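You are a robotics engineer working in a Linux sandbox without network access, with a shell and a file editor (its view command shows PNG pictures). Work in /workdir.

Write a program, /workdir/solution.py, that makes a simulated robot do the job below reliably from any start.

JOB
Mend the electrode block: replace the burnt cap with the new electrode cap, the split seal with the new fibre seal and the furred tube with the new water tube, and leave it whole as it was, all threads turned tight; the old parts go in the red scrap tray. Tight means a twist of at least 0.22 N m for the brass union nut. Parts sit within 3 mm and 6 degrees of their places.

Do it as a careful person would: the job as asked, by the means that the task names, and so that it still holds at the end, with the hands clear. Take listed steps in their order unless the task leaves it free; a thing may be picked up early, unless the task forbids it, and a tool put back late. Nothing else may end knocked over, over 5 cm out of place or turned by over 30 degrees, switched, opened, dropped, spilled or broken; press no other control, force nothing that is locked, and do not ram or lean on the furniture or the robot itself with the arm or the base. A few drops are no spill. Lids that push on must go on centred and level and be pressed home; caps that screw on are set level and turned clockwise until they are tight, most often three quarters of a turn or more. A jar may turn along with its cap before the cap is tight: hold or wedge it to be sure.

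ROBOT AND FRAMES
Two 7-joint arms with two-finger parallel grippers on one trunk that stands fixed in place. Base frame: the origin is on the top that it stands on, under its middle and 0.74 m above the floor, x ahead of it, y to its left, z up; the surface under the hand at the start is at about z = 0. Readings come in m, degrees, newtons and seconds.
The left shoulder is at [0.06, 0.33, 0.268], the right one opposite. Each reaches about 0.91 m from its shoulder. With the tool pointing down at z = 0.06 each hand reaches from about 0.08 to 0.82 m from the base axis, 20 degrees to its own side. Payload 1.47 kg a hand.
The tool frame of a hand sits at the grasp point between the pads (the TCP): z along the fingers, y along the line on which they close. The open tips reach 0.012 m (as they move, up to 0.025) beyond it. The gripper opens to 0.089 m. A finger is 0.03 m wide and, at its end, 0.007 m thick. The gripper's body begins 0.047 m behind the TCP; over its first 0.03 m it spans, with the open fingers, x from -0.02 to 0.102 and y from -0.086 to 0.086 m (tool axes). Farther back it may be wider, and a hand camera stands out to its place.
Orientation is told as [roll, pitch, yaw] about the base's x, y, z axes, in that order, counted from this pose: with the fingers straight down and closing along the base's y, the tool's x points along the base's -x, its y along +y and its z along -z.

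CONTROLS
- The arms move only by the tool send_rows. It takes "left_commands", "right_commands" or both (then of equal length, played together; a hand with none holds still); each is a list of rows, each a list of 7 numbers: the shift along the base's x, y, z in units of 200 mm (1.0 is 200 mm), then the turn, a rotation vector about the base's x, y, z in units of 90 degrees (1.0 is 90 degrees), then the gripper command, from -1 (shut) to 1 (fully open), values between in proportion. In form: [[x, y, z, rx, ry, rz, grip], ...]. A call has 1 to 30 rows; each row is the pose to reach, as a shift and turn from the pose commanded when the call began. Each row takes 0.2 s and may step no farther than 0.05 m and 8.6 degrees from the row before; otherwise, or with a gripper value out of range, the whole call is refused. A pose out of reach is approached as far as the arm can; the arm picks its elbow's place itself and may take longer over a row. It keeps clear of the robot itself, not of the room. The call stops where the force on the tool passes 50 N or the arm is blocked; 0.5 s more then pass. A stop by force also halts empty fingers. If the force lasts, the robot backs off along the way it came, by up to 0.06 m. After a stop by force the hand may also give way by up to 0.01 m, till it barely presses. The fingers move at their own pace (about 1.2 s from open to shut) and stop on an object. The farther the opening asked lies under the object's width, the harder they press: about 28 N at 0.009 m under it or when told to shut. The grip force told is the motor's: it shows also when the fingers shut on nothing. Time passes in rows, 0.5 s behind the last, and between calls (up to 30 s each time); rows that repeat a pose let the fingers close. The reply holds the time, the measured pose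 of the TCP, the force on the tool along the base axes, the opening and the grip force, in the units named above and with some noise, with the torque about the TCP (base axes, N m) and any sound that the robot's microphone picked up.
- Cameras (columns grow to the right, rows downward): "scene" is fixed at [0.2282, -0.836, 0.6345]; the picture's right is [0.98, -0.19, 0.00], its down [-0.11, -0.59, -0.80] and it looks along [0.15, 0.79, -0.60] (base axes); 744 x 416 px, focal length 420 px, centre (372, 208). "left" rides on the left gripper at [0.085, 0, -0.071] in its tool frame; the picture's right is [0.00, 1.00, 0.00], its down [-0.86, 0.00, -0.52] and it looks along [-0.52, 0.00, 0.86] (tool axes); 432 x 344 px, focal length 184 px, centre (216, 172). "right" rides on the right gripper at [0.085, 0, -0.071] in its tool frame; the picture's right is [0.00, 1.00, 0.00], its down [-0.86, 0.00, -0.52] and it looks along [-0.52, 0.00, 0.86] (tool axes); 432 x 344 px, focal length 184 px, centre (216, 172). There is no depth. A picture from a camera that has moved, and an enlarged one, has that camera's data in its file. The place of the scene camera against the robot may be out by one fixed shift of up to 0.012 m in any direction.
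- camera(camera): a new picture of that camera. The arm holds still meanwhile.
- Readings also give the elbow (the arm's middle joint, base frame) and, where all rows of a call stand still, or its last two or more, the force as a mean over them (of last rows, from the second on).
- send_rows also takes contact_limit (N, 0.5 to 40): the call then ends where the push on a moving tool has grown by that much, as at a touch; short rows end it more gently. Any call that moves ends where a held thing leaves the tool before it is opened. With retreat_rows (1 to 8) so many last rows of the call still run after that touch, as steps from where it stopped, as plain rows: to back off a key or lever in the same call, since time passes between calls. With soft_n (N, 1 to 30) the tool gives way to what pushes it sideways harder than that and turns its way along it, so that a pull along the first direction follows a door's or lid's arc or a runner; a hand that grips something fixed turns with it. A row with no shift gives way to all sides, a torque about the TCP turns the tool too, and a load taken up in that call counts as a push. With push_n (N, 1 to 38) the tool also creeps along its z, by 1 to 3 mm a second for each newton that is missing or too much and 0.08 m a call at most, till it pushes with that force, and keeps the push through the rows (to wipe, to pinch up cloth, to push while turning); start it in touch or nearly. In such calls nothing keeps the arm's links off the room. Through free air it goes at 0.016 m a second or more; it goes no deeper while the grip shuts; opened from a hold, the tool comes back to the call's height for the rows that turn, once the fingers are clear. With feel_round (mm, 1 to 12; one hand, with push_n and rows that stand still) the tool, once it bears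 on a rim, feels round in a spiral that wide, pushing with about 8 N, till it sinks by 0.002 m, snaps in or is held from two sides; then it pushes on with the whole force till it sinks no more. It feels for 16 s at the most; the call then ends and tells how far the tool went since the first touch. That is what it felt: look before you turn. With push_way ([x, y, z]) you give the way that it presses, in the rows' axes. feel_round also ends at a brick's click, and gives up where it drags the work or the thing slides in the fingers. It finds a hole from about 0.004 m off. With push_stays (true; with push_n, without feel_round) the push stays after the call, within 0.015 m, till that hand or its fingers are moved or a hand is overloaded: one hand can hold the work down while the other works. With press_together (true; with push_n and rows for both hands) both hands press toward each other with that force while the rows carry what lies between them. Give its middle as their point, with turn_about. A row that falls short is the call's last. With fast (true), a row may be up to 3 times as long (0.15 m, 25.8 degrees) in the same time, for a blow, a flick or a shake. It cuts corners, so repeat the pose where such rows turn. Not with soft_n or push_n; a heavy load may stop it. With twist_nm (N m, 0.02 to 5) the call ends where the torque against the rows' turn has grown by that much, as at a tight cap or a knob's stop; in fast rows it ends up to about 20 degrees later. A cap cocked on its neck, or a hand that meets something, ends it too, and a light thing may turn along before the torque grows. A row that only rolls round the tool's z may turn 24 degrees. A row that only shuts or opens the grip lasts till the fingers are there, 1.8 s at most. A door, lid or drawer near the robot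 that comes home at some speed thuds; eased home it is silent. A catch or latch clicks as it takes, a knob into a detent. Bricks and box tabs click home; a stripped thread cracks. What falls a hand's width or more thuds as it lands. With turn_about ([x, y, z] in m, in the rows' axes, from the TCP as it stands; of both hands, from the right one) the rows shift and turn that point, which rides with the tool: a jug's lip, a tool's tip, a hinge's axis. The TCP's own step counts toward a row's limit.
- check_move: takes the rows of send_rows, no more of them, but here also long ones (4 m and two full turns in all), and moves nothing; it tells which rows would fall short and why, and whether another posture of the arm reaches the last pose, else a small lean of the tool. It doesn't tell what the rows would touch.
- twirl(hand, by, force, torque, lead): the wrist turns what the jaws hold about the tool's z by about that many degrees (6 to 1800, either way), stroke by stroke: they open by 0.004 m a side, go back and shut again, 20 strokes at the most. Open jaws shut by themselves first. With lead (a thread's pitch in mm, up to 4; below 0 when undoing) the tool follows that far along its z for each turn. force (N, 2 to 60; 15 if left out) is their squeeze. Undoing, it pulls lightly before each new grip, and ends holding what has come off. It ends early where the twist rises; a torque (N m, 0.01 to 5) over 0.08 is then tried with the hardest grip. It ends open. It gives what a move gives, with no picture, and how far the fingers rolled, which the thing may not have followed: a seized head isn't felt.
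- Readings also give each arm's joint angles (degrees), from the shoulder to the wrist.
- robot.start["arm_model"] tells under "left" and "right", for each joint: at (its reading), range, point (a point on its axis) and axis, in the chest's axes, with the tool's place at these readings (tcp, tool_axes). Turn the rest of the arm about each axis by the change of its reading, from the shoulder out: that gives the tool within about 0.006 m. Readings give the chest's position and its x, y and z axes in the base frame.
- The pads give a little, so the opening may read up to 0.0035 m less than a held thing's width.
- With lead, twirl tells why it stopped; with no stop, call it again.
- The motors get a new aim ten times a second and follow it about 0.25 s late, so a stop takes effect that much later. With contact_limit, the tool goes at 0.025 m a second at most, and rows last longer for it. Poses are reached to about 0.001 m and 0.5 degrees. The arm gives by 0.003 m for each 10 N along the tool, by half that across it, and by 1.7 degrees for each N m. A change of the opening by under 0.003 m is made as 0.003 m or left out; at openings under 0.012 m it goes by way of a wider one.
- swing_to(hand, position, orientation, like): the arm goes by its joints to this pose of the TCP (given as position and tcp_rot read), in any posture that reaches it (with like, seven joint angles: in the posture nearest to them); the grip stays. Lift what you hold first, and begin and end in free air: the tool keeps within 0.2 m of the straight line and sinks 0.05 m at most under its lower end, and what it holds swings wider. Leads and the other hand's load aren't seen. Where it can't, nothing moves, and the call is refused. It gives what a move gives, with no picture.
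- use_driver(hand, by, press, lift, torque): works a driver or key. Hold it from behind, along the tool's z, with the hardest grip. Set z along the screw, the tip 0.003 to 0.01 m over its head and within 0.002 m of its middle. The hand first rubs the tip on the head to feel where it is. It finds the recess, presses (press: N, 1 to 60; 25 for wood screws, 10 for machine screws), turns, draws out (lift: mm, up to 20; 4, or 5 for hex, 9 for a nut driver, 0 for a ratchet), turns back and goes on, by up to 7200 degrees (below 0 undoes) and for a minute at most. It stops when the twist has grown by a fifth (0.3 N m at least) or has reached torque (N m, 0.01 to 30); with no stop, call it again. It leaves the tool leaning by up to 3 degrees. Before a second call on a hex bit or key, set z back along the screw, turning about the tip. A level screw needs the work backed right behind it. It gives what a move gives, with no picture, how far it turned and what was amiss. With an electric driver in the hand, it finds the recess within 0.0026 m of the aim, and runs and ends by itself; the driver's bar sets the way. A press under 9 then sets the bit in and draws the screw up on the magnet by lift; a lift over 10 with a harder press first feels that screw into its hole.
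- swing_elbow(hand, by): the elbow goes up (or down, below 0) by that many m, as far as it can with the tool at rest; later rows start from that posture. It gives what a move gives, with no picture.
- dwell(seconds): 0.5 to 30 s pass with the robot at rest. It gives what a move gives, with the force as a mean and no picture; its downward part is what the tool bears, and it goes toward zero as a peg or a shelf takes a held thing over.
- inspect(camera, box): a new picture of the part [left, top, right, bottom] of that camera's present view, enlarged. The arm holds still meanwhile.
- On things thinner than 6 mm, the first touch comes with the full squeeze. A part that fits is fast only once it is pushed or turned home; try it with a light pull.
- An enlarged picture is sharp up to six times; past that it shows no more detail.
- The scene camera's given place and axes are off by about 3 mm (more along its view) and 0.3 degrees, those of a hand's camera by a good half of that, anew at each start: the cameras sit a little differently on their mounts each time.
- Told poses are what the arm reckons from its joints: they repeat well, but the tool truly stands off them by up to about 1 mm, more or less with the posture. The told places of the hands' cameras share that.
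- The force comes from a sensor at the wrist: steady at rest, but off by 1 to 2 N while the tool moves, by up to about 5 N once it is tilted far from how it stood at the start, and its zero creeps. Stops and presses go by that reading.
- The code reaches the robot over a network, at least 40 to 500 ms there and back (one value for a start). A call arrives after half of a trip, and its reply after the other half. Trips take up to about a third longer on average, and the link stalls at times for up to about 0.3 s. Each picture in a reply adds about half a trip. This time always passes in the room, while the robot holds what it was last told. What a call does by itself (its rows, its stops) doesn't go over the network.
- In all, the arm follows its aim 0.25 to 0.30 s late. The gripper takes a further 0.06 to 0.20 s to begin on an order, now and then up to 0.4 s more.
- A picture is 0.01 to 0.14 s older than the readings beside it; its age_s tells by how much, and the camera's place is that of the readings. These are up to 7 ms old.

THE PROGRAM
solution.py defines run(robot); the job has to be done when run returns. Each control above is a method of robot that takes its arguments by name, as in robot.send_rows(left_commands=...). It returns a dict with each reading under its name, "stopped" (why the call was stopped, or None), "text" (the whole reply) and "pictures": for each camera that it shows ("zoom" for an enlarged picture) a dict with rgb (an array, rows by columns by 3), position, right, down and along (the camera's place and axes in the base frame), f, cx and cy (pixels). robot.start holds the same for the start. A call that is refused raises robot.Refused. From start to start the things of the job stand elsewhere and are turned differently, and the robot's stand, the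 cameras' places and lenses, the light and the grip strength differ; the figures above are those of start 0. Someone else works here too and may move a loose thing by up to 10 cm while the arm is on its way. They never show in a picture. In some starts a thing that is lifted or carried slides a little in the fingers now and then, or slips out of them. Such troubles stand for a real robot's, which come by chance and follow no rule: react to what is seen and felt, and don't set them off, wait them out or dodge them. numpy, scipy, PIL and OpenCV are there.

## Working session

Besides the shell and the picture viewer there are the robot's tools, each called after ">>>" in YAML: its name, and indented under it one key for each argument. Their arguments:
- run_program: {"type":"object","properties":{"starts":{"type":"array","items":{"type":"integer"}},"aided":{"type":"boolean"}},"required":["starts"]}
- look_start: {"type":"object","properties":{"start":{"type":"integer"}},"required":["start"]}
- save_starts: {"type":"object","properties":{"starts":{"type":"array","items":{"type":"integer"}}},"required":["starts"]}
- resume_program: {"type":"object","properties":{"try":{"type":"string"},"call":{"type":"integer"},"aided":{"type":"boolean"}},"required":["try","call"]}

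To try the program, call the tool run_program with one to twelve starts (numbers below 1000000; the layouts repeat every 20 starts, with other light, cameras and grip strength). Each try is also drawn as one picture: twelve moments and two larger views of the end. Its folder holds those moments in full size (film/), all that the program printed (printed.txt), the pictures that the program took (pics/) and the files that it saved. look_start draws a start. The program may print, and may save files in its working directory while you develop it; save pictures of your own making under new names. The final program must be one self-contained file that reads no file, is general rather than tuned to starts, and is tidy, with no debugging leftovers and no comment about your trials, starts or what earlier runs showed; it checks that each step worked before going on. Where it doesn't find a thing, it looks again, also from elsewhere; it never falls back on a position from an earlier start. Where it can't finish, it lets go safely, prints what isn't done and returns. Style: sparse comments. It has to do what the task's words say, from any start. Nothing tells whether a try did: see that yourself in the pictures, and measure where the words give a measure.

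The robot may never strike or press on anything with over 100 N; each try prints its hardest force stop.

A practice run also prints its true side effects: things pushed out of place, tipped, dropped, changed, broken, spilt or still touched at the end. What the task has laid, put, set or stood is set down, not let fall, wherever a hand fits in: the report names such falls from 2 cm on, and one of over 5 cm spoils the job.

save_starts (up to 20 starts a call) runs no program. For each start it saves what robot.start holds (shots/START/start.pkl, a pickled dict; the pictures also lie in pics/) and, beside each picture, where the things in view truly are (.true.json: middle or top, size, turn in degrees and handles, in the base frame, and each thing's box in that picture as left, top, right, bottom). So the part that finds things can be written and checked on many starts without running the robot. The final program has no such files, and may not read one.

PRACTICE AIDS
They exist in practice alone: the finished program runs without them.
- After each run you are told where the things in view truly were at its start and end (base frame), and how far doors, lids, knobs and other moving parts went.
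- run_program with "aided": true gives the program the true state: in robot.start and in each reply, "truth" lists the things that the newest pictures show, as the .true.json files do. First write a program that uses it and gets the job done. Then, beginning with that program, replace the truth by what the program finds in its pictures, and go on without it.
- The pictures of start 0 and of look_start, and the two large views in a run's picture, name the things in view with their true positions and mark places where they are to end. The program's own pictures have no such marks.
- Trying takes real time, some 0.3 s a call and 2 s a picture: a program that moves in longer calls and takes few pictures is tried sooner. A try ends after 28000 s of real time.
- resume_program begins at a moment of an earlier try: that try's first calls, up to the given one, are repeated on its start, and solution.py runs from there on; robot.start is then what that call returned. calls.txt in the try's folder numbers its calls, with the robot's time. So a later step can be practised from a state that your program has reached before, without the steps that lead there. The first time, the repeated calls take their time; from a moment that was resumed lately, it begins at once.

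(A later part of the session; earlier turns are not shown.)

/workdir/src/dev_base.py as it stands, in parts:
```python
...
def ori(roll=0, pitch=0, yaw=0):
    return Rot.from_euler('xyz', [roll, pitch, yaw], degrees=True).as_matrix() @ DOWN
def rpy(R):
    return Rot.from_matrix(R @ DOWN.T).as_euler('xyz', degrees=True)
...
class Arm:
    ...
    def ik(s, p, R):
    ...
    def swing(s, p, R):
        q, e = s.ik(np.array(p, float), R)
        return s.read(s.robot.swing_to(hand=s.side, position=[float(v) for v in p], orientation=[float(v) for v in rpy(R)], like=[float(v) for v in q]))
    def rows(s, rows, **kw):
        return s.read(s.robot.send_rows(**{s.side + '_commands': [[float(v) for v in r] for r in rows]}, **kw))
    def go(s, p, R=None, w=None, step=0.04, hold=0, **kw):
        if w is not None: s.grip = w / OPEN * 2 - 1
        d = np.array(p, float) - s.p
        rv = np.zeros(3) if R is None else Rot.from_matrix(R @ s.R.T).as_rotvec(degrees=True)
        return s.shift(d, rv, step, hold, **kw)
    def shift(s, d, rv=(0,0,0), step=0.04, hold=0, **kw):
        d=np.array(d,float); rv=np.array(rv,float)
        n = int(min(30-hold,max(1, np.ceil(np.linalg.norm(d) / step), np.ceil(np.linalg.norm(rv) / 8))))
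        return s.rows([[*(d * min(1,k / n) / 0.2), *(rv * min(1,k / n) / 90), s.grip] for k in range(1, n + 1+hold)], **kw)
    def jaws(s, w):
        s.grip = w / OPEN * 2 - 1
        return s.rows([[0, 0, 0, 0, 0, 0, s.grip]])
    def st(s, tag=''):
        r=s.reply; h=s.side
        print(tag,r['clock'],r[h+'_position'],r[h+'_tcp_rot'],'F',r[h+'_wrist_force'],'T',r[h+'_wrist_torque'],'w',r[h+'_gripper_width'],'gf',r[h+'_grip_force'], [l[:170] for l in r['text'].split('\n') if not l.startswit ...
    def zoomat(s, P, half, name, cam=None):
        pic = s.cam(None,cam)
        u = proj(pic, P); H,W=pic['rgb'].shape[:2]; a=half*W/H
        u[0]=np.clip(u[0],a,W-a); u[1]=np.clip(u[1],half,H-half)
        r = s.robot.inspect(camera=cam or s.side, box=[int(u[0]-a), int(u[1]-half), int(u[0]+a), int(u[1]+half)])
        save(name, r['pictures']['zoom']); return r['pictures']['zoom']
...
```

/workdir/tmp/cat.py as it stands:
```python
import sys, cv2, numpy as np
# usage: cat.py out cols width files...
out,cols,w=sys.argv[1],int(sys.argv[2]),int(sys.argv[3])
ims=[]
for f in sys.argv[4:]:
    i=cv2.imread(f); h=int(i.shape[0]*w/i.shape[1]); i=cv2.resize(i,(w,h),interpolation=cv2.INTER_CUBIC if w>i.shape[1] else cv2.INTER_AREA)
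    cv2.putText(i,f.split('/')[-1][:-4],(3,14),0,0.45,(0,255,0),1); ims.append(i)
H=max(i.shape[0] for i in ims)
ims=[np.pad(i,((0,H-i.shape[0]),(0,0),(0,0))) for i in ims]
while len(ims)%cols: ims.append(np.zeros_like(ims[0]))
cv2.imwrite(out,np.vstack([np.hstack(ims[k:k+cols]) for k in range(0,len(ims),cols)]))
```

View /workdir/tmp/a.png

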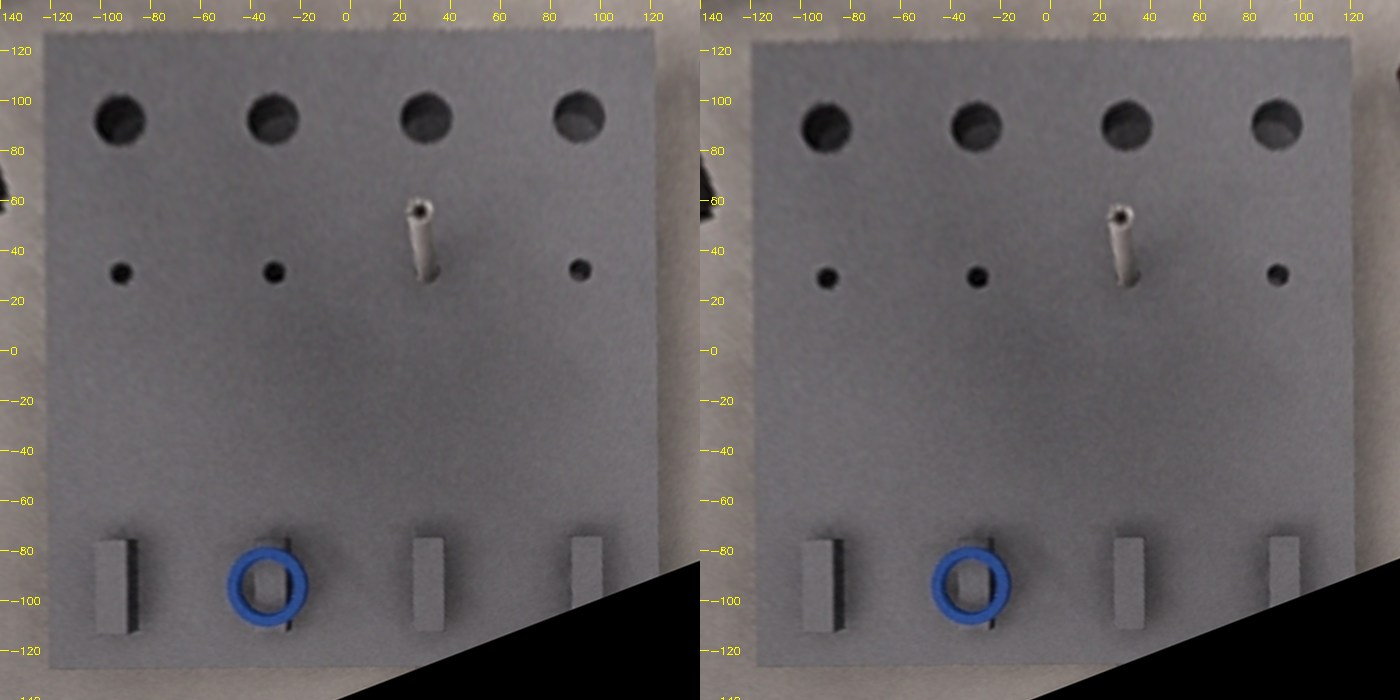

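```bash
cd /workdir
cat src/dev_base.py > solution.py; cat >> solution.py <<'E'
def run(robot):
    L=Arm(robot,'left'); Rr=Arm(robot,'right')
    t=np.radians(-111); M=np.array([[np.cos(t),-np.sin(t)],[np.sin(t),np.cos(t)]])
    H=np.array([0.378,0.395])+M@[0.09,0.09]
    L.go([0.4,0.085,0.22])
    L.go([*H,0.2],ori(yaw=40))
    L.go([*H,0.12],ori(yaw=40))
    L.zoomat([*H,0.019],25,'c0')
    L.go([*H,0.085],ori(yaw=40))
    L.shift([0,0,-0.025],step=0.002,contact_limit=3); L.st('park')
    L.jaws(0.04)
    L.go([*H,0.2])
    L.zoomat([*H,0.04],45,'c1')
    L.go([0.4,0.085,0.2],ori(yaw=0))
    L.go([0.4,0.085,0.14],ori(yaw=0))
    L.zoomat([0.4,0.085,0.064],30,'c2')
    L.go([0.4,0.085,0.088],ori(yaw=0)); L.go([0.4,0.085,0.088],ori(yaw=0))
    L.jaws(0.026); L.st('seal')
    L.zoomat([0.4,0.085,0.064],40,'c3')
    for k in range(3):
        L.shift([0,0,0.002]); L.st('lift')
    L.shift([0,0,0.06],step=0.01,contact_limit=8); L.st('lift')
    L.zoomat([0.4,0.085,0.064],30,'c4')
    L.zoomat(L.p-[0,0,0.024],40,'c5')
    L.go([0.4,0.085,0.2])
    L.go([0.27,-0.05,0.2]); L.go([0.27,-0.05,0.028]); L.jaws(0.04); L.go([0.27,-0.05,0.2]);
    L.go([0.4,0.085,0.2],ori(yaw=0),w=0.025)
    L.go([0.4,0.085,0.093],ori(yaw=0)); L.go([0.4,0.085,0.093],ori(yaw=0))
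    L.jaws(0); L.st('tube')
    for k in range(6):
        L.shift([0,0,0.002]); L.st('lift')
    L.shift([0,0,0.06],step=0.01,contact_limit=8); L.st('lift')
    L.zoomat(L.p-[0,0,0.04],45,'c6')
    L.go([0.48,0.085,0.18]);
    L.zoomat([0.4,0.085,0.05],30,'c7')
    L.go([0.44,0.085,0.18]);
    L.zoomat([0.4,0.085,0.05],30,'c8')
E
```

```text
(no output)
```

>>> resume_program:
  try: "007_start10"
  call: 49

```text
start 10: the program ran to its end; ended at 304 s after 52 calls; force stops 0; side effects: block tube1 is still touched; picture: runs/008_start10/film.png
truly, at the start (base frame, m): electrode shank middle [0.4, 0.155, 0.081], turned -90.0 degrees; fibre seal middle [0.303, 0.455, 0.028], turned -111.0 degrees; electrode shank middle [0.4, 0.085, 0.081], turned -90.0 degrees; water tube middle [0.396, 0.356, 0.032], turned -111.0 degrees; electrode shank middle [0.4, 0.015, 0.081], turned -90.0 degrees; electrode shank middle [0.4, -0.055, 0.081], turned -90.0 degrees; brass union nut middle [0.4, 0.155, 0.065], turned -90.0 degrees; electrode cap middle [0.261, 0.154, 0.011], turned 96.0 degrees; brass union nut middle [0.4, 0.085, 0.065], turned -90.0 degrees; electrode cap middle [0.4, 0.085, 0.117], turned -90.0 degrees; brass union nut middle [0.4, 0.015, 0.065], turned -90.0 degrees; electrode cap middle [0.4, 0.015, 0.117], turned -90.0 degrees; brass union nut middle [0.4, -0.055, 0.065], turned -90.0 degrees; electrode cap middle [0.4, -0.055, 0.117], turned -90.0 degrees; burnt cap middle [0.4, 0.155, 0.117], turned -90.0 degrees; scrap tray top [0.367, -0.228, 0.004], turned -82.0 degrees
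truly, at the end (base frame, m): electrode shank middle [0.4, 0.155, 0.081], turned -90.0 degrees; water tube middle [0.44, 0.085, 0.142], turned -90.0 degrees; fibre seal middle [0.303, 0.455, 0.028], turned -111.0 degrees; electrode shank middle [0.43, 0.279, 0.04], turned -50.0 degrees; electrode shank middle [0.4, 0.015, 0.081], turned -90.0 degrees; electrode shank middle [0.4, -0.055, 0.081], turned -90.0 degrees; brass union nut middle [0.4, 0.155, 0.065], turned -90.0 degrees; electrode cap middle [0.261, 0.154, 0.011], turned 96.0 degrees; brass union nut middle [0.27, 0.04, 0.011], turned 122.0 degrees; electrode cap middle [0.43, 0.279, 0.075], turned -50.0 degrees; brass union nut middle [0.4, 0.015, 0.065], turned -90.0 degrees; electrode cap middle [0.4, 0.015, 0.117], turned -90.0 degrees; brass union nut middle [0.4, -0.055, 0.065], turned -90.0 degrees; electrode cap middle [0.4, -0.055, 0.117], turned -90.0 degrees; burnt cap middle [0.4, 0.155, 0.117], turned -90.0 degrees; split seal middle [0.27, -0.049, 0.002], turned -90.0 degrees
park 261.4 [0.4302, 0.278, 0.0664] [0.0, -0.1, 40.1] F [0.4, 0.1, -0.8] T [-0.03, 0.01, 0.01] w 0.02 gf 27.8 ["stopped in row 12 (left hand): the force on the tool changed by as much as was asked; the commanded pose now lies on the row's line, as far along as the tool got"]
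seal 271.1 [0.3998, 0.0848, 0.0887] [0.1, -0.1, -0.1] F [0.0, 0.4, 0.2] T [-0.06, -0.02, 0.0] w 0.0296 gf 6.8 []
lift 272.3 [0.3997, 0.085, 0.0906] [0.1, -0.1, -0.1] F [0.0, 0.3, 0.0] T [-0.05, 0.01, 0.0] w 0.0296 gf 6.7 []
lift 273.2 [0.3995, 0.085, 0.0925] [0.1, -0.1, -0.1] F [0.1, 0.1, 0.0] T [-0.02, 0.02, 0.0] w 0.0296 gf 6.8 []
lift 274.0 [0.3998, 0.085, 0.0947] [0.1, -0.1, -0.1] F [0.2, 0.0, -0.1] T [-0.01, 0.03, 0.0] w 0.0296 gf 6.5 []
lift 277.1 [0.4001, 0.085, 0.1545] [0.1, -0.1, -0.1] F [0.2, 0.5, 0.2] T [-0.09, 0.04, -0.01] w 0.0296 gf 7.3 []
tube 292.1 [0.4, 0.085, 0.0936] [-0.1, 0.1, 0.0] F [0.3, 0.1, 0.1] T [-0.02, 0.05, 0.0] w 0.008 gf 28.2 []
lift 293.0 [0.4, 0.085, 0.0955] [-0.1, 0.1, 0.0] F [0.2, 0.0, 0.2] T [0.0, 0.03, 0.0] w 0.008 gf 27.7 []
lift 293.9 [0.4001, 0.0848, 0.0975] [-0.1, 0.1, 0.0] F [-0.1, 0.1, 0.1] T [-0.02, -0.01, 0.0] w 0.008 gf 28.2 []
lift 294.7 [0.3999, 0.0848, 0.0995] [-0.1, 0.1, 0.0] F [-0.1, -0.3, 0.1] T [0.04, -0.01, -0.01] w 0.008 gf 27.5 []
lift 295.6 [0.4001, 0.0847, 0.1016] [-0.1, 0.1, 0.0] F [0.7, 0.3, -0.1] T [-0.06, 0.11, 0.0] w 0.008 gf 28.3 []
lift 296.4 [0.4002, 0.0846, 0.1037] [-0.1, 0.1, 0.0] F [0.1, 0.2, 0.1] T [-0.04, 0.01, 0.0] w 0.008 gf 27.6 []
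lift 297.3 [0.4001, 0.0847, 0.1057] [-0.1, 0.1, 0.0] F [0.1, 0.0, 0.1] T [-0.01, 0.01, 0.0] w 0.008 gf 28.0 []
lift 300.3 [0.3999, 0.0849, 0.1655] [-0.1, 0.1, 0.0] F [0.1, 0.1, -0.1] T [-0.02, 0.02, 0.0] w 0.008 gf 28.1 []
```

```bash
cd /workdir; cd runs/008_start10; python3 ../../tmp/cat.py ../../tmp/a.png 3 470 c?.png; tail -5 calls.txt | tr '\n' ';'
```

```text
97 302.2 s camera;98 302.4 s inspect;99 303.5 s send_rows;100 303.6 s camera;101 303.8 s inspect;
```

View /workdir/tmp/a.png

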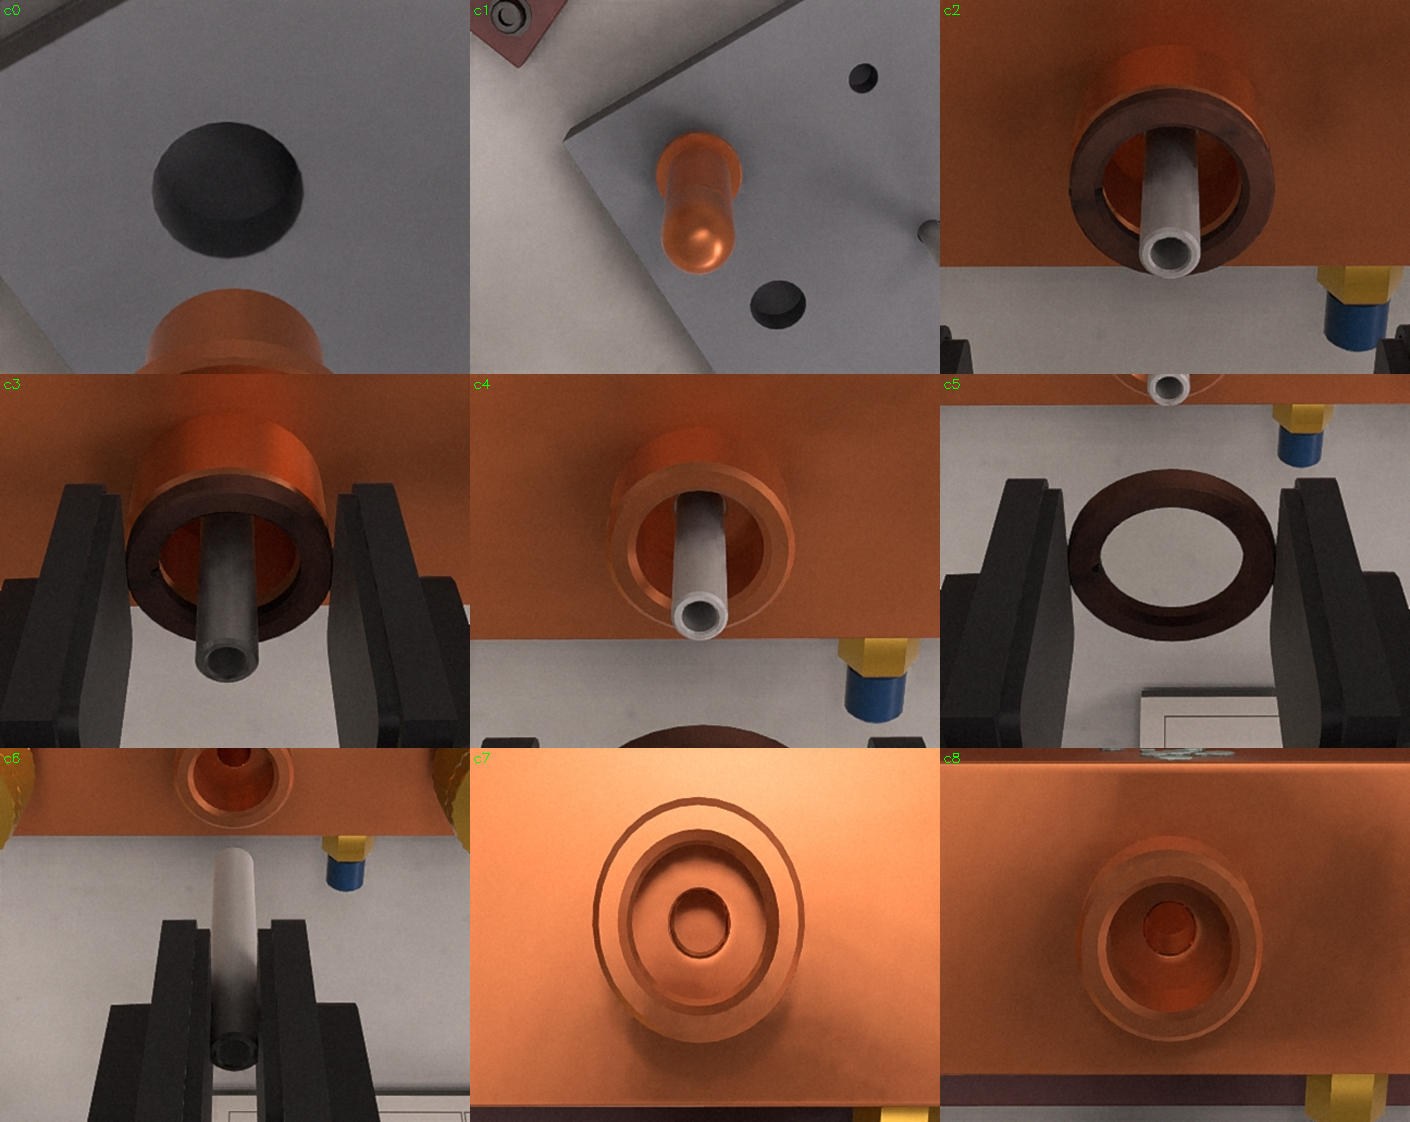

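```bash
cd /workdir
cat src/dev_base.py > solution.py; cat >> solution.py <<'E'
def run(robot):
    L=Arm(robot,'left'); Rr=Arm(robot,'right')
    t=np.radians(-111); M=np.array([[np.cos(t),-np.sin(t)],[np.sin(t),np.cos(t)]])
    H=np.array([0.378,0.395])+M@[0.09,0.09]; S=np.array([0.378,0.395])+M@[-0.03,-0.09]
    X=[0.4,0.085]
    L.go([*X,0.135],ori()); L.go([*X,0.125],ori())
    L.shift([0,0,-0.036],step=0.002,contact_limit=3); L.st('tube in')
    L.jaws(0.04)
    L.go([*X,0.2])
    L.go([*S,0.2],ori(yaw=-111+90+180)); print(L.q)
    L.go([*S,0.1],ori(yaw=159))
    L.zoomat([*S,0.03],30,'d0')
    L.go([*S,0.048],ori(yaw=159));L.go([*S,0.048],ori(yaw=159))
    L.jaws(0.025); L.st('seal')
    L.go([*S,0.2])
    L.zoomat(L.p-[0,0,0.024],40,'d1')
    L.go([*X,0.2],ori())
    L.go([*X,0.12],ori());L.go([*X,0.1],ori())
    L.shift([0,0,-0.02],step=0.001,contact_limit=2); L.st('seal on')
    L.jaws(0.04)
    L.go([*X,0.15],ori())
    L.zoomat([*X,0.064],30,'d2')
    L.go([*X,0.2],ori())
    L.go([*H,0.2],ori(yaw=40)); L.go([*H,0.0664],ori(yaw=40)); L.go([*H,0.0664],ori(yaw=40)); L.jaws(0); 
    L.go([*H,0.22]); L.go([*X,0.22],ori()); L.go([*X,0.155],ori()); L.go([*X,0.15],ori())
    L.shift([0,0,-0.046],step=0.002,contact_limit=3); L.st('shank in')
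    L.jaws(0.05)
    L.go([*X,0.2],ori())
    L.zoomat([*X,0.064],30,'d3')
    N=[0.27,0.04]
    L.go([*N,0.2],ori()); L.go([*N,0.034],ori()); L.go([*N,0.034],ori()); L.jaws(0)
    L.go([*N,0.2]); L.go([*X,0.2],ori(yaw=90)); L.go([*X,0.17],ori(yaw=90));
    L.go([*X,0.112],ori(yaw=90),step=0.004,contact_limit=4); L.st('over')
    L.shift([0,0,-0.025],step=0.001,contact_limit=3); L.st('nut on'); print(L.q)
    L.zoomat([*X,0.064],40,'d4')
    for k in range(8):
        L.rows([[0,0,-0.002*i*15/360/0.2,0,0,-15*i/90,-1] for i in (1,2)]); L.st('turn')
E
```

```text
(no output)
```

>>> resume_program:
  try: "008_start10"
  call: 99

```text
start 10: the program ran to its end; ended at 386 s after 56 calls; force stops 0; side effects: block nut1 is still touched; picture: runs/009_start10/film.png
truly, at the start (base frame, m): electrode shank middle [0.4, 0.155, 0.081], turned -90.0 degrees; fibre seal middle [0.303, 0.455, 0.028], turned -111.0 degrees; electrode shank middle [0.4, 0.085, 0.081], turned -90.0 degrees; water tube middle [0.396, 0.356, 0.032], turned -111.0 degrees; electrode shank middle [0.4, 0.015, 0.081], turned -90.0 degrees; electrode shank middle [0.4, -0.055, 0.081], turned -90.0 degrees; brass union nut middle [0.4, 0.155, 0.065], turned -90.0 degrees; electrode cap middle [0.261, 0.154, 0.011], turned 96.0 degrees; brass union nut middle [0.4, 0.085, 0.065], turned -90.0 degrees; electrode cap middle [0.4, 0.085, 0.117], turned -90.0 degrees; brass union nut middle [0.4, 0.015, 0.065], turned -90.0 degrees; electrode cap middle [0.4, 0.015, 0.117], turned -90.0 degrees; brass union nut middle [0.4, -0.055, 0.065], turned -90.0 degrees; electrode cap middle [0.4, -0.055, 0.117], turned -90.0 degrees; burnt cap middle [0.4, 0.155, 0.117], turned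 -90.0 degrees; scrap tray top [0.367, -0.228, 0.004], turned -82.0 degrees
truly, at the end (base frame, m): electrode shank middle [0.4, 0.155, 0.081], turned -90.0 degrees; electrode shank middle [0.4, 0.085, 0.082], turned -90.0 degrees; water tube middle [0.396, 0.356, 0.032], turned -111.0 degrees; electrode shank middle [0.4, 0.015, 0.081], turned -90.0 degrees; electrode shank middle [0.4, -0.055, 0.081], turned -90.0 degrees; brass union nut middle [0.4, 0.155, 0.065], turned -90.0 degrees; electrode cap middle [0.261, 0.154, 0.011], turned 96.0 degrees; brass union nut middle [0.4, 0.085, 0.07], turned 41.0 degrees; electrode cap middle [0.4, 0.085, 0.117], turned -90.0 degrees; brass union nut middle [0.4, 0.015, 0.065], turned -90.0 degrees; electrode cap middle [0.4, 0.015, 0.117], turned -90.0 degrees; brass union nut middle [0.4, -0.055, 0.065], turned -90.0 degrees; electrode cap middle [0.4, -0.055, 0.117], turned -90.0 degrees; burnt cap middle [0.4, 0.155, 0.117], turned -90.0 degrees; split seal middle [0.27, -0.049, 0.002], turned -90.0 degrees; scrap tray top [0.367, -0.228, 0.004], turned -82.0 degrees
 155.2  -2.6  63.6 -46.1]
seal 320.5 [0.3051, 0.4549, 0.0485] [-0.1, 0.0, 158.6] F [0.4, 0.0, 0.1] T [-0.01, 0.05, 0.0] w 0.0296 gf 11.0 []
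seal on 333.1 [0.3999, 0.0845, 0.0852] [0.0, -0.1, -0.1] F [0.2, -0.1, 0.5] T [-0.05, 0.0, 0.01] w 0.0296 gf 10.7 ["stopped in row 17 (left hand): the force on the tool changed by as much as was asked; the commanded pose now lies on the row's line, as far along as the tool got"]
shank in 353.9 [0.3997, 0.0849, 0.1208] [0.1, -0.1, -0.1] F [0.0, 0.4, -1.7] T [-0.06, 0.0, 0.0] w 0.02 gf 28.2 ["stopped in row 17 (left hand): the force on the tool changed by as much as was asked; the commanded pose now lies on the row's line, as far along as the tool got"]
over 371.6 [0.4004, 0.0849, 0.1122] [-0.2, 0.0, 90.1] F [0.0, 0.2, -0.5] T [-0.04, -0.01, 0.0] w 0.0376 gf 27.7 []
nut on 376.1 [0.4, 0.0846, 0.0946] [-0.2, 0.0, 90.0] F [-0.2, -0.1, 0.2] T [-0.02, 0.02, -0.02] w 0.0376 gf 27.7 ["stopped in row 19 (left hand): the force on the tool changed by as much as was asked; the commanded pose now lies on the row's line, as far along as the tool got"]
[ 20.7   2.8  15.2 138.2  -1.4  39.  -53. ]
turn 377.6 [0.4001, 0.0847, 0.0945] [-0.3, 0.0, 59.8] F [0.9, -2.1, -0.8] T [-0.1, 0.04, 0.04] w 0.0376 gf 28.0 []
turn 378.6 [0.4001, 0.0846, 0.0943] [-0.2, 0.0, 29.9] F [0.9, -2.8, -0.7] T [-0.01, 0.05, 0.03] w 0.0376 gf 27.6 []
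turn 379.7 [0.4002, 0.0846, 0.0941] [-0.2, 0.0, 0.1] F [0.9, -3.1, -0.9] T [0.02, 0.02, 0.03] w 0.0376 gf 27.7 []
turn 380.8 [0.4, 0.0845, 0.0942] [-0.2, -0.1, -30.0] F [1.0, -2.4, -0.8] T [-0.03, 0.07, 0.02] w 0.0376 gf 27.9 []
turn 382.6 [0.3999, 0.0844, 0.0941] [0.2, 0.0, -60.3] F [0.4, -3.4, -2.1] T [-0.01, -0.19, 0.04] w 0.0376 gf 28.1 []
turn 384.0 [0.3997, 0.0862, 0.0949] [0.0, 0.2, -83.4] F [-4.4, 2.8, 3.2] T [0.07, -0.14, -0.02] w 0.0376 gf 27.6 ['left hand out of reach, approached as far as the arm can: row 2 (row 2: joint 7 at its end (1 is at the shoulder); short by 0.0 m and 7.0 degrees)']
turn 384.9 [0.3997, 0.0862, 0.0949] [0.1, 0.3, -83.9] F [-2.5, 1.5, 2.7] T [0.0, 0.01, 0.0] w 0.0376 gf 27.7 ['left hand out of reach, approached as far as the arm can: row 1 (row 1: joint 7 at its end (1 is at the shoulder); short by 0.0 m and 15.0 degrees)']
turn 385.8 [0.3997, 0.0862, 0.0949] [0.0, 0.2, -83.9] F [-2.6, 1.4, 2.5] T [0.0, 0.02, 0.01] w 0.0376 gf 27.9 ['left hand out of reach, approached as far as the arm can: row 1 (row 1: joint 7 at its end (1 is at the shoulder); short by 0.0 m and 15.0 degrees)']
```

```bash
cd /workdir; cd runs/009_start10; python3 ../../tmp/cat.py ../../tmp/a.png 3 400 d?.png; tail -12 calls.txt | tr '\n' ';'
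```

```text
144 371.6 s send_rows;145 376.1 s send_rows;146 376.2 s camera;147 376.4 s inspect;148 377.6 s send_rows;149 378.6 s send_rows;150 379.7 s send_rows;151 380.8 s send_rows;152 382.6 s send_rows;153 384.0 s send_rows;154 384.9 s send_rows;155 385.8 s send_rows;
```

View /workdir/tmp/a.png

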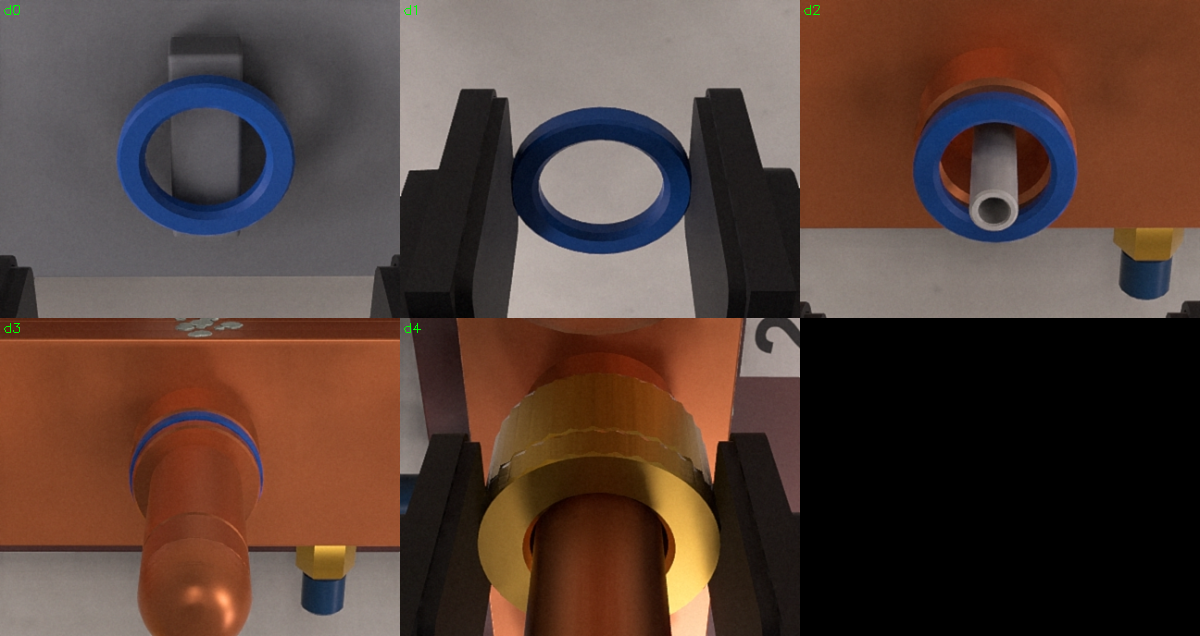

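```bash
cd /workdir; cat src/dev_base.py > solution.py; cat >> solution.py <<'E'
def run(robot):
    L=Arm(robot,'left'); Rr=Arm(robot,'right')
    X=[0.4,0.085]
    def roll(a,dz=0,stepd=22,**kw):
        n=int(np.ceil(abs(a)/stepd))
        return L.rows([[0,0,dz*i/n/0.2,0,0,a*i/n/90,L.grip] for i in range(1,n+1)],**kw)
    L.jaws(0.047)
    L.go([*X,0.086],ori(yaw=-30))
    for k in range(12):
        roll(25); L.st('open')
    print(L.q)
    for s in range(5):
        L.go([*X,0.088],ori(yaw=rpy(L.R)[2]))
        L.jaws(0); L.st('shut')
        for k in range(4):
            roll(-75,dz=-0.002*75/360,twist_nm=0.3); L.st('turn')
            if L.reply['stopped']: break
        if L.reply['stopped']: break
        L.jaws(0.047); roll(300); print(L.q)
    for k in range(6):
        roll(-1.5); L.st('more')
    L.jaws(0.047)
E
```

```text
(no output)
```

>>> resume_program:
  try: "009_start10"
  call: 151

```text
start 10: the program ran to its end; ended at 444 s after 49 calls; force stops 0; side effects: none; picture: runs/010_start10/film.png
truly, at the start (base frame, m): electrode shank middle [0.4, 0.155, 0.081], turned -90.0 degrees; fibre seal middle [0.303, 0.455, 0.028], turned -111.0 degrees; electrode shank middle [0.4, 0.085, 0.081], turned -90.0 degrees; water tube middle [0.396, 0.356, 0.032], turned -111.0 degrees; electrode shank middle [0.4, 0.015, 0.081], turned -90.0 degrees; electrode shank middle [0.4, -0.055, 0.081], turned -90.0 degrees; brass union nut middle [0.4, 0.155, 0.065], turned -90.0 degrees; electrode cap middle [0.261, 0.154, 0.011], turned 96.0 degrees; brass union nut middle [0.4, 0.085, 0.065], turned -90.0 degrees; electrode cap middle [0.4, 0.085, 0.117], turned -90.0 degrees; brass union nut middle [0.4, 0.015, 0.065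], turned -90.0 degrees; electrode cap middle [0.4, 0.015, 0.117], turned -90.0 degrees; brass union nut middle [0.4, -0.055, 0.065], turned -90.0 degrees; electrode cap middle [0.4, -0.055, 0.117], turned -90.0 degrees; burnt cap middle [0.4, 0.155, 0.117], turned -90.0 degrees; scrap tray top [0.367, -0.228, 0.004], turned -82.0 degrees
truly, at the end (base frame, m): electrode shank middle [0.4, 0.155, 0.081], turned -90.0 degrees; water tube middle [0.4, 0.085, 0.056], turned -91.0 degrees; electrode shank middle [0.4, 0.085, 0.081], turned -92.0 degrees; electrode shank middle [0.4, 0.015, 0.081], turned -90.0 degrees; electrode shank middle [0.4, -0.055, 0.081], turned -90.0 degrees; brass union nut middle [0.4, 0.155, 0.065], turned -90.0 degrees; electrode cap middle [0.261, 0.154, 0.011], turned 96.0 degrees; brass union nut middle [0.4, 0.085, 0.065], turned -162.0 degrees; electrode cap middle [0.4, 0.085, 0.117], turned -92.0 degrees; brass union nut middle [0.4, 0.015, 0.065], turned -90.0 degrees; electrode cap middle [0.4, 0.015, 0.117], turned -90.0 degrees; brass union nut middle [0.4, -0.055, 0.065], turned -90.0 degrees; electrode cap middle [0.4, -0.055, 0.117], turned -90.0 degrees; burnt cap middle [0.4, 0.155, 0.117], turned -90.0 degrees; split seal middle [0.27, -0.049, 0.002], turned -90.0 degrees; scrap tray top [0.367, -0.228, 0.004], turned -82.0 degrees
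 F [0.4, -0.2, 0.6] T [-0.01, -0.02, -0.01] w 0.038 gf 28.3 []
[ 26.7   3.9   9.1 138.2  -1.2  38.1 127. ]
shut 408.9 [0.3998, 0.0841, 0.0874] [0.1, 0.2, -90.0] F [2.5, 0.3, 0.5] T [-0.06, -0.06, 0.01] w 0.0376 gf 27.7 []
turn 410.4 [0.3993, 0.0845, 0.087] [0.1, 0.2, -165.1] F [0.4, 0.0, 0.1] T [0.05, 0.0, 0.03] w 0.0376 gf 27.9 []
turn 411.8 [0.3995, 0.0849, 0.0867] [0.1, 0.2, 119.9] F [0.0, 3.1, 0.8] T [-0.06, -0.02, 0.02] w 0.0376 gf 28.3 []
turn 413.3 [0.4004, 0.085, 0.0861] [0.1, 0.1, 44.7] F [2.8, 2.8, 0.4] T [0.0, 0.05, 0.03] w 0.0376 gf 27.7 []
turn 414.7 [0.4003, 0.0842, 0.0858] [0.0, -0.1, -30.0] F [2.9, 0.9, 0.1] T [-0.11, 0.15, -0.04] w 0.0376 gf 28.1 []
[ 26.    4.1  10.  138.4  -1.5  37.6 127.2]
shut 421.7 [0.3999, 0.0852, 0.0884] [-0.2, -0.2, -90.1] F [0.2, 0.5, 0.4] T [-0.1, 0.07, 0.0] w 0.0376 gf 28.1 []
turn 423.2 [0.4005, 0.0848, 0.0879] [-0.2, -0.2, -165.3] F [0.7, -0.5, -0.3] T [-0.09, -0.06, 0.04] w 0.0376 gf 27.7 []
turn 424.7 [0.4, 0.0842, 0.0876] [-0.2, -0.1, 119.6] F [0.1, -2.4, 0.3] T [-0.04, 0.01, -0.01] w 0.0376 gf 27.9 []
turn 426.1 [0.3994, 0.084, 0.087] [-0.2, 0.0, 44.7] F [-1.9, -2.4, 0.2] T [-0.05, 0.01, 0.02] w 0.0376 gf 27.5 []
turn 427.6 [0.3994, 0.0849, 0.0868] [-0.2, 0.1, -30.2] F [-2.9, 0.0, 1.0] T [-0.07, -0.03, 0.03] w 0.0376 gf 27.8 []
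[ 25.3   4.   10.3 138.3  -0.5  37.8 126. ]
shut 434.9 [0.3998, 0.0854, 0.0882] [0.2, 0.2, -90.0] F [0.0, 0.7, 0.5] T [-0.13, 0.06, 0.02] w 0.038 gf 27.4 []
turn 436.4 [0.4003, 0.0847, 0.088] [0.3, 0.4, -164.8] F [1.6, -1.2, 0.1] T [-0.08, -0.13, 0.11] w 0.0372 gf 25.6 []
turn 437.4 [0.4, 0.0846, 0.0877] [0.4, -0.1, -171.2] F [-1.6, 0.3, 0.3] T [-0.12, -0.15, -0.24] w 0.0372 gf 25.4 ['stopped in row 2 (left hand): the torque grew by the amount asked; the commanded pose is now the measured one']
more 438.2 [0.4002, 0.0846, 0.0877] [0.3, -0.3, -171.8] F [-2.6, -0.3, 0.8] T [-0.11, 0.03, 0.14] w 0.0372 gf 25.5 []
more 439.1 [0.4005, 0.0847, 0.0877] [0.3, -0.3, -172.8] F [0.2, -0.1, 0.5] T [0.0, 0.0, 0.32] w 0.0372 gf 25.6 []
more 439.9 [0.401, 0.0847, 0.0877] [0.4, -0.3, -174.2] F [0.8, -0.4, -0.1] T [-0.06, 0.0, 0.31] w 0.0372 gf 26.5 []
more 440.8 [0.4008, 0.0847, 0.0877] [0.4, -0.3, -175.6] F [-0.1, -0.4, 0.3] T [0.03, -0.03, 0.36] w 0.0376 gf 26.8 []
more 441.7 [0.401, 0.0847, 0.0877] [0.4, -0.3, -177.1] F [0.0, -0.4, 0.3] T [-0.03, -0.04, 0.47] w 0.0376 gf 26.3 []
more 442.5 [0.4011, 0.0847, 0.0877] [0.4, -0.3, -178.7] F [0.2, -0.1, 0.0] T [-0.08, -0.03, 0.37] w 0.0376 gf 27.1 []
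```

```bash
cd /workdir; cut -c1-200 runs/010_start10/printed.txt | sed 's/ gf.*\[\]//' 
```

```text
open 382.0 [0.4002, 0.0846, 0.0862] [-0.2, -0.1, -5.1] F [0.3, 0.2, 0.6] T [-0.02, 0.02, -0.01] w 0.0472
open 383.1 [0.3999, 0.0848, 0.0861] [0.0, 0.0, 19.9] F [0.3, -0.2, -0.1] T [0.02, 0.03, 0.0] w 0.0472
open 384.1 [0.4001, 0.085, 0.0859] [0.0, 0.0, 44.9] F [0.2, 0.3, 0.2] T [-0.05, 0.02, 0.0] w 0.0472
open 385.3 [0.4, 0.0848, 0.0858] [0.0, 0.0, 69.9] F [0.4, 0.3, 0.2] T [-0.05, 0.04, 0.01] w 0.0472
open 386.4 [0.4001, 0.085, 0.0866] [0.0, 0.0, 94.9] F [0.2, 0.4, 0.2] T [-0.08, 0.03, 0.0] w 0.0472
open 387.4 [0.4001, 0.0849, 0.0865] [0.0, 0.0, 120.0] F [-0.1, -0.1, 0.1] T [0.01, -0.02, -0.01] w 0.0472
open 388.5 [0.4001, 0.085, 0.0864] [0.1, 0.0, 145.0] F [0.0, -0.1, 0.1] T [0.01, -0.01, 0.0] w 0.0472
open 389.6 [0.4001, 0.085, 0.0862] [-0.2, -0.1, 170.1] F [0.2, -0.6, 0.2] T [0.07, 0.02, 0.0] w 0.0472
open 390.7 [0.4002, 0.085, 0.0862] [-0.2, -0.1, -165.1] F [0.3, 0.1, 0.0] T [-0.02, 0.03, 0.0] w 0.0472
open 391.8 [0.4003, 0.0852, 0.086] [-0.1, -0.2, -139.8] F [0.1, 0.0, 0.3] T [-0.01, 0.01, 0.0] w 0.0472
open 392.8 [0.4003, 0.0851, 0.0859] [-0.1, -0.2, -114.9] F [-0.2, 0.0, 0.0] T [-0.01, -0.04, 0.0] w 0.0472
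open 393.9 [0.4004, 0.0853, 0.0858] [-0.1, -0.2, -89.7] F [0.0, 0.1, 0.0] T [-0.02, -0.01, 0.0] w 0.0472
[ 27.9   4.    7.7 138.4  -0.5  37.6 126.2]
shut 396.0 [0.3999, 0.084, 0.0887] [-0.2, 0.3, -89.9] F [-0.4, 0.1, 0.5] T [-0.02, 0.05, 0.0] w 0.038
turn 397.5 [0.3995, 0.0842, 0.0883] [-0.2, 0.3, -164.9] F [-0.1, 0.3, 0.6] T [-0.06, 0.05, 0.03] w 0.038
turn 398.9 [0.3997, 0.0848, 0.0881] [-0.2, 0.3, 119.7] F [0.7, 0.0, 0.1] T [0.0, 0.03, 0.01] w 0.038
turn 400.4 [0.4001, 0.0849, 0.0877] [-0.2, 0.3, 45.0] F [0.4, 0.0, 0.4] T [0.0, -0.02, 0.02] w 0.038
turn 401.9 [0.4002, 0.0844, 0.0873] [-0.2, 0.3, -30.3] F [0.4, -0.2, 0.6] T [-0.01, -0.02, -0.01] w 0.038
[ 26.7   3.9   9.1 138.2  -1.2  38.1 127. ]
shut 408.9 [0.3998, 0.0841, 0.0874] [0.1, 0.2, -90.0] F [2.5, 0.3, 0.5] T [-0.06, -0.06, 0.01] w 0.0376
turn 410.4 [0.3993, 0.0845, 0.087] [0.1, 0.2, -165.1] F [0.4, 0.0, 0.1] T [0.05, 0.0, 0.03] w 0.0376
turn 411.8 [0.3995, 0.0849, 0.0867] [0.1, 0.2, 119.9] F [0.0, 3.1, 0.8] T [-0.06, -0.02, 0.02] w 0.0376
turn 413.3 [0.4004, 0.085, 0.0861] [0.1, 0.1, 44.7] F [2.8, 2.8, 0.4] T [0.0, 0.05, 0.03] w 0.0376
turn 414.7 [0.4003, 0.0842, 0.0858] [0.0, -0.1, -30.0] F [2.9, 0.9, 0.1] T [-0.11, 0.15, -0.04] w 0.0376
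[ 26.    4.1  10.  138.4  -1.5  37.6 127.2]
shut 421.7 [0.3999, 0.0852, 0.0884] [-0.2, -0.2, -90.1] F [0.2, 0.5, 0.4] T [-0.1, 0.07, 0.0] w 0.0376
turn 423.2 [0.4005, 0.0848, 0.0879] [-0.2, -0.2, -165.3] F [0.7, -0.5, -0.3] T [-0.09, -0.06, 0.04] w 0.0376
turn 424.7 [0.4, 0.0842, 0.0876] [-0.2, -0.1, 119.6] F [0.1, -2.4, 0.3] T [-0.04, 0.01, -0.01] w 0.0376
turn 426.1 [0.3994, 0.084, 0.087] [-0.2, 0.0, 44.7] F [-1.9, -2.4, 0.2] T [-0.05, 0.01, 0.02] w 0.0376
turn 427.6 [0.3994, 0.0849, 0.0868] [-0.2, 0.1, -30.2] F [-2.9, 0.0, 1.0] T [-0.07, -0.03, 0.03] w 0.0376
[ 25.3   4.   10.3 138.3  -0.5  37.8 126. ]
shut 434.9 [0.3998, 0.0854, 0.0882] [0.2, 0.2, -90.0] F [0.0, 0.7, 0.5] T [-0.13, 0.06, 0.02] w 0.038
turn 436.4 [0.4003, 0.0847, 0.088] [0.3, 0.4, -164.8] F [1.6, -1.2, 0.1] T [-0.08, -0.13, 0.11] w 0.0372
turn 437.4 [0.4, 0.0846, 0.0877] [0.4, -0.1, -171.2] F [-1.6, 0.3, 0.3] T [-0.12, -0.15, -0.24] w 0.0372 gf 25.4 ['stopped in row 2 (left hand): the torque grew by the amount asked; the commanded pose
more 438.2 [0.4002, 0.0846, 0.0877] [0.3, -0.3, -171.8] F [-2.6, -0.3, 0.8] T [-0.11, 0.03, 0.14] w 0.0372
more 439.1 [0.4005, 0.0847, 0.0877] [0.3, -0.3, -172.8] F [0.2, -0.1, 0.5] T [0.0, 0.0, 0.32] w 0.0372
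more 439.9 [0.401, 0.0847, 0.0877] [0.4, -0.3, -174.2] F [0.8, -0.4, -0.1] T [-0.06, 0.0, 0.31] w 0.0372
more 440.8 [0.4008, 0.0847, 0.0877] [0.4, -0.3, -175.6] F [-0.1, -0.4, 0.3] T [0.03, -0.03, 0.36] w 0.0376
more 441.7 [0.401, 0.0847, 0.0877] [0.4, -0.3, -177.1] F [0.0, -0.4, 0.3] T [-0.03, -0.04, 0.47] w 0.0376
more 442.5 [0.4011, 0.0847, 0.0877] [0.4, -0.3, -178.7] F [0.2, -0.1, 0.0] T [-0.08, -0.03, 0.37] w 0.0376
```

```bash
cd /workdir
cat src/dev_base.py > solution.py; cat >> solution.py <<'E'
def run(robot):
    L=Arm(robot,'left'); Rr=Arm(robot,'right')
    Rr.swing([0.29,-0.56,0.3],ori(yaw=-100))
    def chk(A,p,R):
        d=np.array(p)-A.p; rv=Rot.from_matrix(R@A.R.T).as_rotvec(degrees=True)
        r=robot.check_move(**{A.side+'_commands':[[*map(float,d/0.2),*map(float,rv/90),1.0]]})
        return r
    for yaw in (60,100,180):
        L.swing([0.36,0.33,0.2],ori(yaw=yaw))
        for z in (0.2,0.1,0.028):
            for r in (0.22,0.2,0.18,0.16,0.14,0.12):
                o=chk(L,[0.06+r,0.33,z],ori(yaw=yaw))
                if yaw==60 and z==0.2 and r==0.22: print(o)
                print(yaw,z,r,L.ik(np.array([0.06+r,0.33,z]),ori(yaw=yaw))[0].round()[[1,3,5]],o['text'].replace('\n',' | ')[:260])
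    L.swing([0.36,0.0,0.2],ori(yaw=0))
    for z in (0.2,0.15,0.1,0.028):
        for r in (0.68,0.70,0.71,0.72):
            o=chk(L,[0.06+r*0.3,0.33-r*0.954,z],ori(yaw=0)); print(z,r,o['text'].replace('\n',' | ')[:260])
E
```

```text
(no output)
```

>>> run_program:
  starts: [10]
  aided: true

```text
start 10: the program ran to its end; ended at 24 s after 75 calls; force stops 0; side effects: none; picture: runs/011_start10/film.png
truly, at the start (base frame, m): electrode shank middle [0.4, 0.155, 0.081], turned -90.0 degrees; fibre seal middle [0.303, 0.455, 0.028], turned -111.0 degrees; electrode shank middle [0.4, 0.085, 0.081], turned -90.0 degrees; water tube middle [0.396, 0.356, 0.032], turned -111.0 degrees; electrode shank middle [0.4, 0.015, 0.081], turned -90.0 degrees; electrode shank middle [0.4, -0.055, 0.081], turned -90.0 degrees; brass union nut middle [0.4, 0.155, 0.065], turned -90.0 degrees; electrode cap middle [0.261, 0.154, 0.011], turned 96.0 degrees; brass union nut middle [0.4, 0.085, 0.065], turned -90.0 degrees; electrode cap middle [0.4, 0.085, 0.117], turned -90.0 degrees; brass union nut middle [0.4, 0.015, 0.065], turned -90.0 degrees; electrode cap middle [0.4, 0.015, 0.117], turned -90.0 degrees; brass union nut middle [0.4, -0.055, 0.065], turned -90.0 degrees; electrode cap middle [0.4, -0.055, 0.117], turned -90.0 degrees; burnt cap middle [0.4, 0.155, 0.117], turned -90.0 degrees; scrap tray top [0.367, -0.228, 0.004], turned -82.0 degrees
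truly, at the end (base frame, m): fibre seal middle [0.303, 0.455, 0.028], turned -111.0 degrees; electrode shank middle [0.4, 0.085, 0.081], turned -90.0 degrees; water tube middle [0.396, 0.356, 0.032], turned -111.0 degrees; electrode shank middle [0.4, -0.055, 0.081], turned -90.0 degrees; brass union nut middle [0.4, 0.155, 0.065], turned -90.0 degrees; electrode cap middle [0.261, 0.154, 0.011], turned 96.0 degrees; brass union nut middle [0.4, 0.085, 0.065], turned -90.0 degrees; electrode cap middle [0.4, 0.085, 0.117], turned -90.0 degrees; brass union nut middle [0.4, 0.015, 0.065], turned -90.0 degrees; brass union nut middle [0.4, -0.055, 0.065], turned -90.0 degrees; burnt cap middle [0.4, 0.155, 0.117], turned -90.0 degrees; scrap tray top [0.367, -0.228, 0.004], turned -82.0 degrees; red scrap tray middle [0.367, -0.228, 0.018], turned -82.0 degrees; grey parts board middle [0.515, -0.26, 0.013], turned -90.0 degrees; service card middle [0.669, -0.15, 0.076], turned -90.0 degrees; leaflet middle [0.676, 0.283, 0.133], turned -90.0 degrees
the tool turned by [-15.0, 0.0, 0.0] degrees about the base axes)
180 0.1 0.22 [-43. 175.  48.] every row is in reach
180 0.1 0.2 [-51. 178.  53.] every row is in reach
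180 0.1 0.18 [-60. 182.  59.] every row is in reach
180 0.1 0.16 [-72. 185.  67.] every row is in reach
180 0.1 0.14 [-85. 188.  77.] every row is in reach
180 0.1 0.12 [-101.  190.   91.] left hand would fall short: row 1 (row 1: joint 2, 4 at its end (1 is at the shoulder); short by 0.016 m and 0.0 degrees; another posture of the arm reaches the last pose)
180 0.028 0.22 [-22. 179.  23.] every row is in reach
180 0.028 0.2 [-28. 183.  25.] every row is in reach
180 0.028 0.18 [-37. 187.  30.] every row is in reach
180 0.028 0.16 [-48. 191.  37.] left hand would fall short: row 1 (row 1: joint 4 at its end (1 is at the shoulder); short by 0.02 m and 0.0 degrees; another posture of the arm reaches the last pose)
180 0.028 0.14 [-69. 197.  53.] left hand would fall short: row 1 (row 1: joint 2, 4 at its end (1 is at the shoulder); short by 0.037 m and 0.0 degrees; another posture of the arm reaches the last pose)
180 0.028 0.12 [-101.  201.   79.] left hand would fall short: row 1 (row 1: joint 2, 4 at its end (1 is at the shoulder); short by 0.057 m and 0.0 degrees; no clear posture reaches the last pose from here; it does with the tool turned by [-11.0, 11.0, 0.0] degrees about the base axes)
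0.2 0.68 every row is in reach
0.2 0.7 every row is in reach
0.2 0.71 left hand would fall short: row 1 (row 1: the arm is stretched; short by 0.012 m and 0.0 degrees; no clear posture reaches the last pose from here; it does with the tool turned by [-15.0, 0.0, 0.0] degrees about the base axes)
0.2 0.72 left hand would fall short: row 1 (row 1: the arm is stretched; short by 0.024 m and 0.0 degrees; no clear posture reaches the last pose from here; it does with the tool turned by [-30.0, 0.0, 0.0] degrees about the base axes)
0.15 0.68 every row is in reach
0.15 0.7 every row is in reach
0.15 0.71 every row is in reach
0.15 0.72 left hand would fall short: row 1 (row 1: the arm is stretched; short by 0.01 m and 0.0 degrees; no clear posture reaches the last pose from here; it does with the tool turned by [-15.0, 0.0, 0.0] degrees about the base axes)
0.1 0.68 every row is in reach
0.1 0.7 every row is in reach
0.1 0.71 every row is in reach
0.1 0.72 every row is in reach
0.028 0.68 every row is in reach
0.028 0.7 every row is in reach
0.028 0.71 every row is in reach
0.028 0.72 every row is in reach
```

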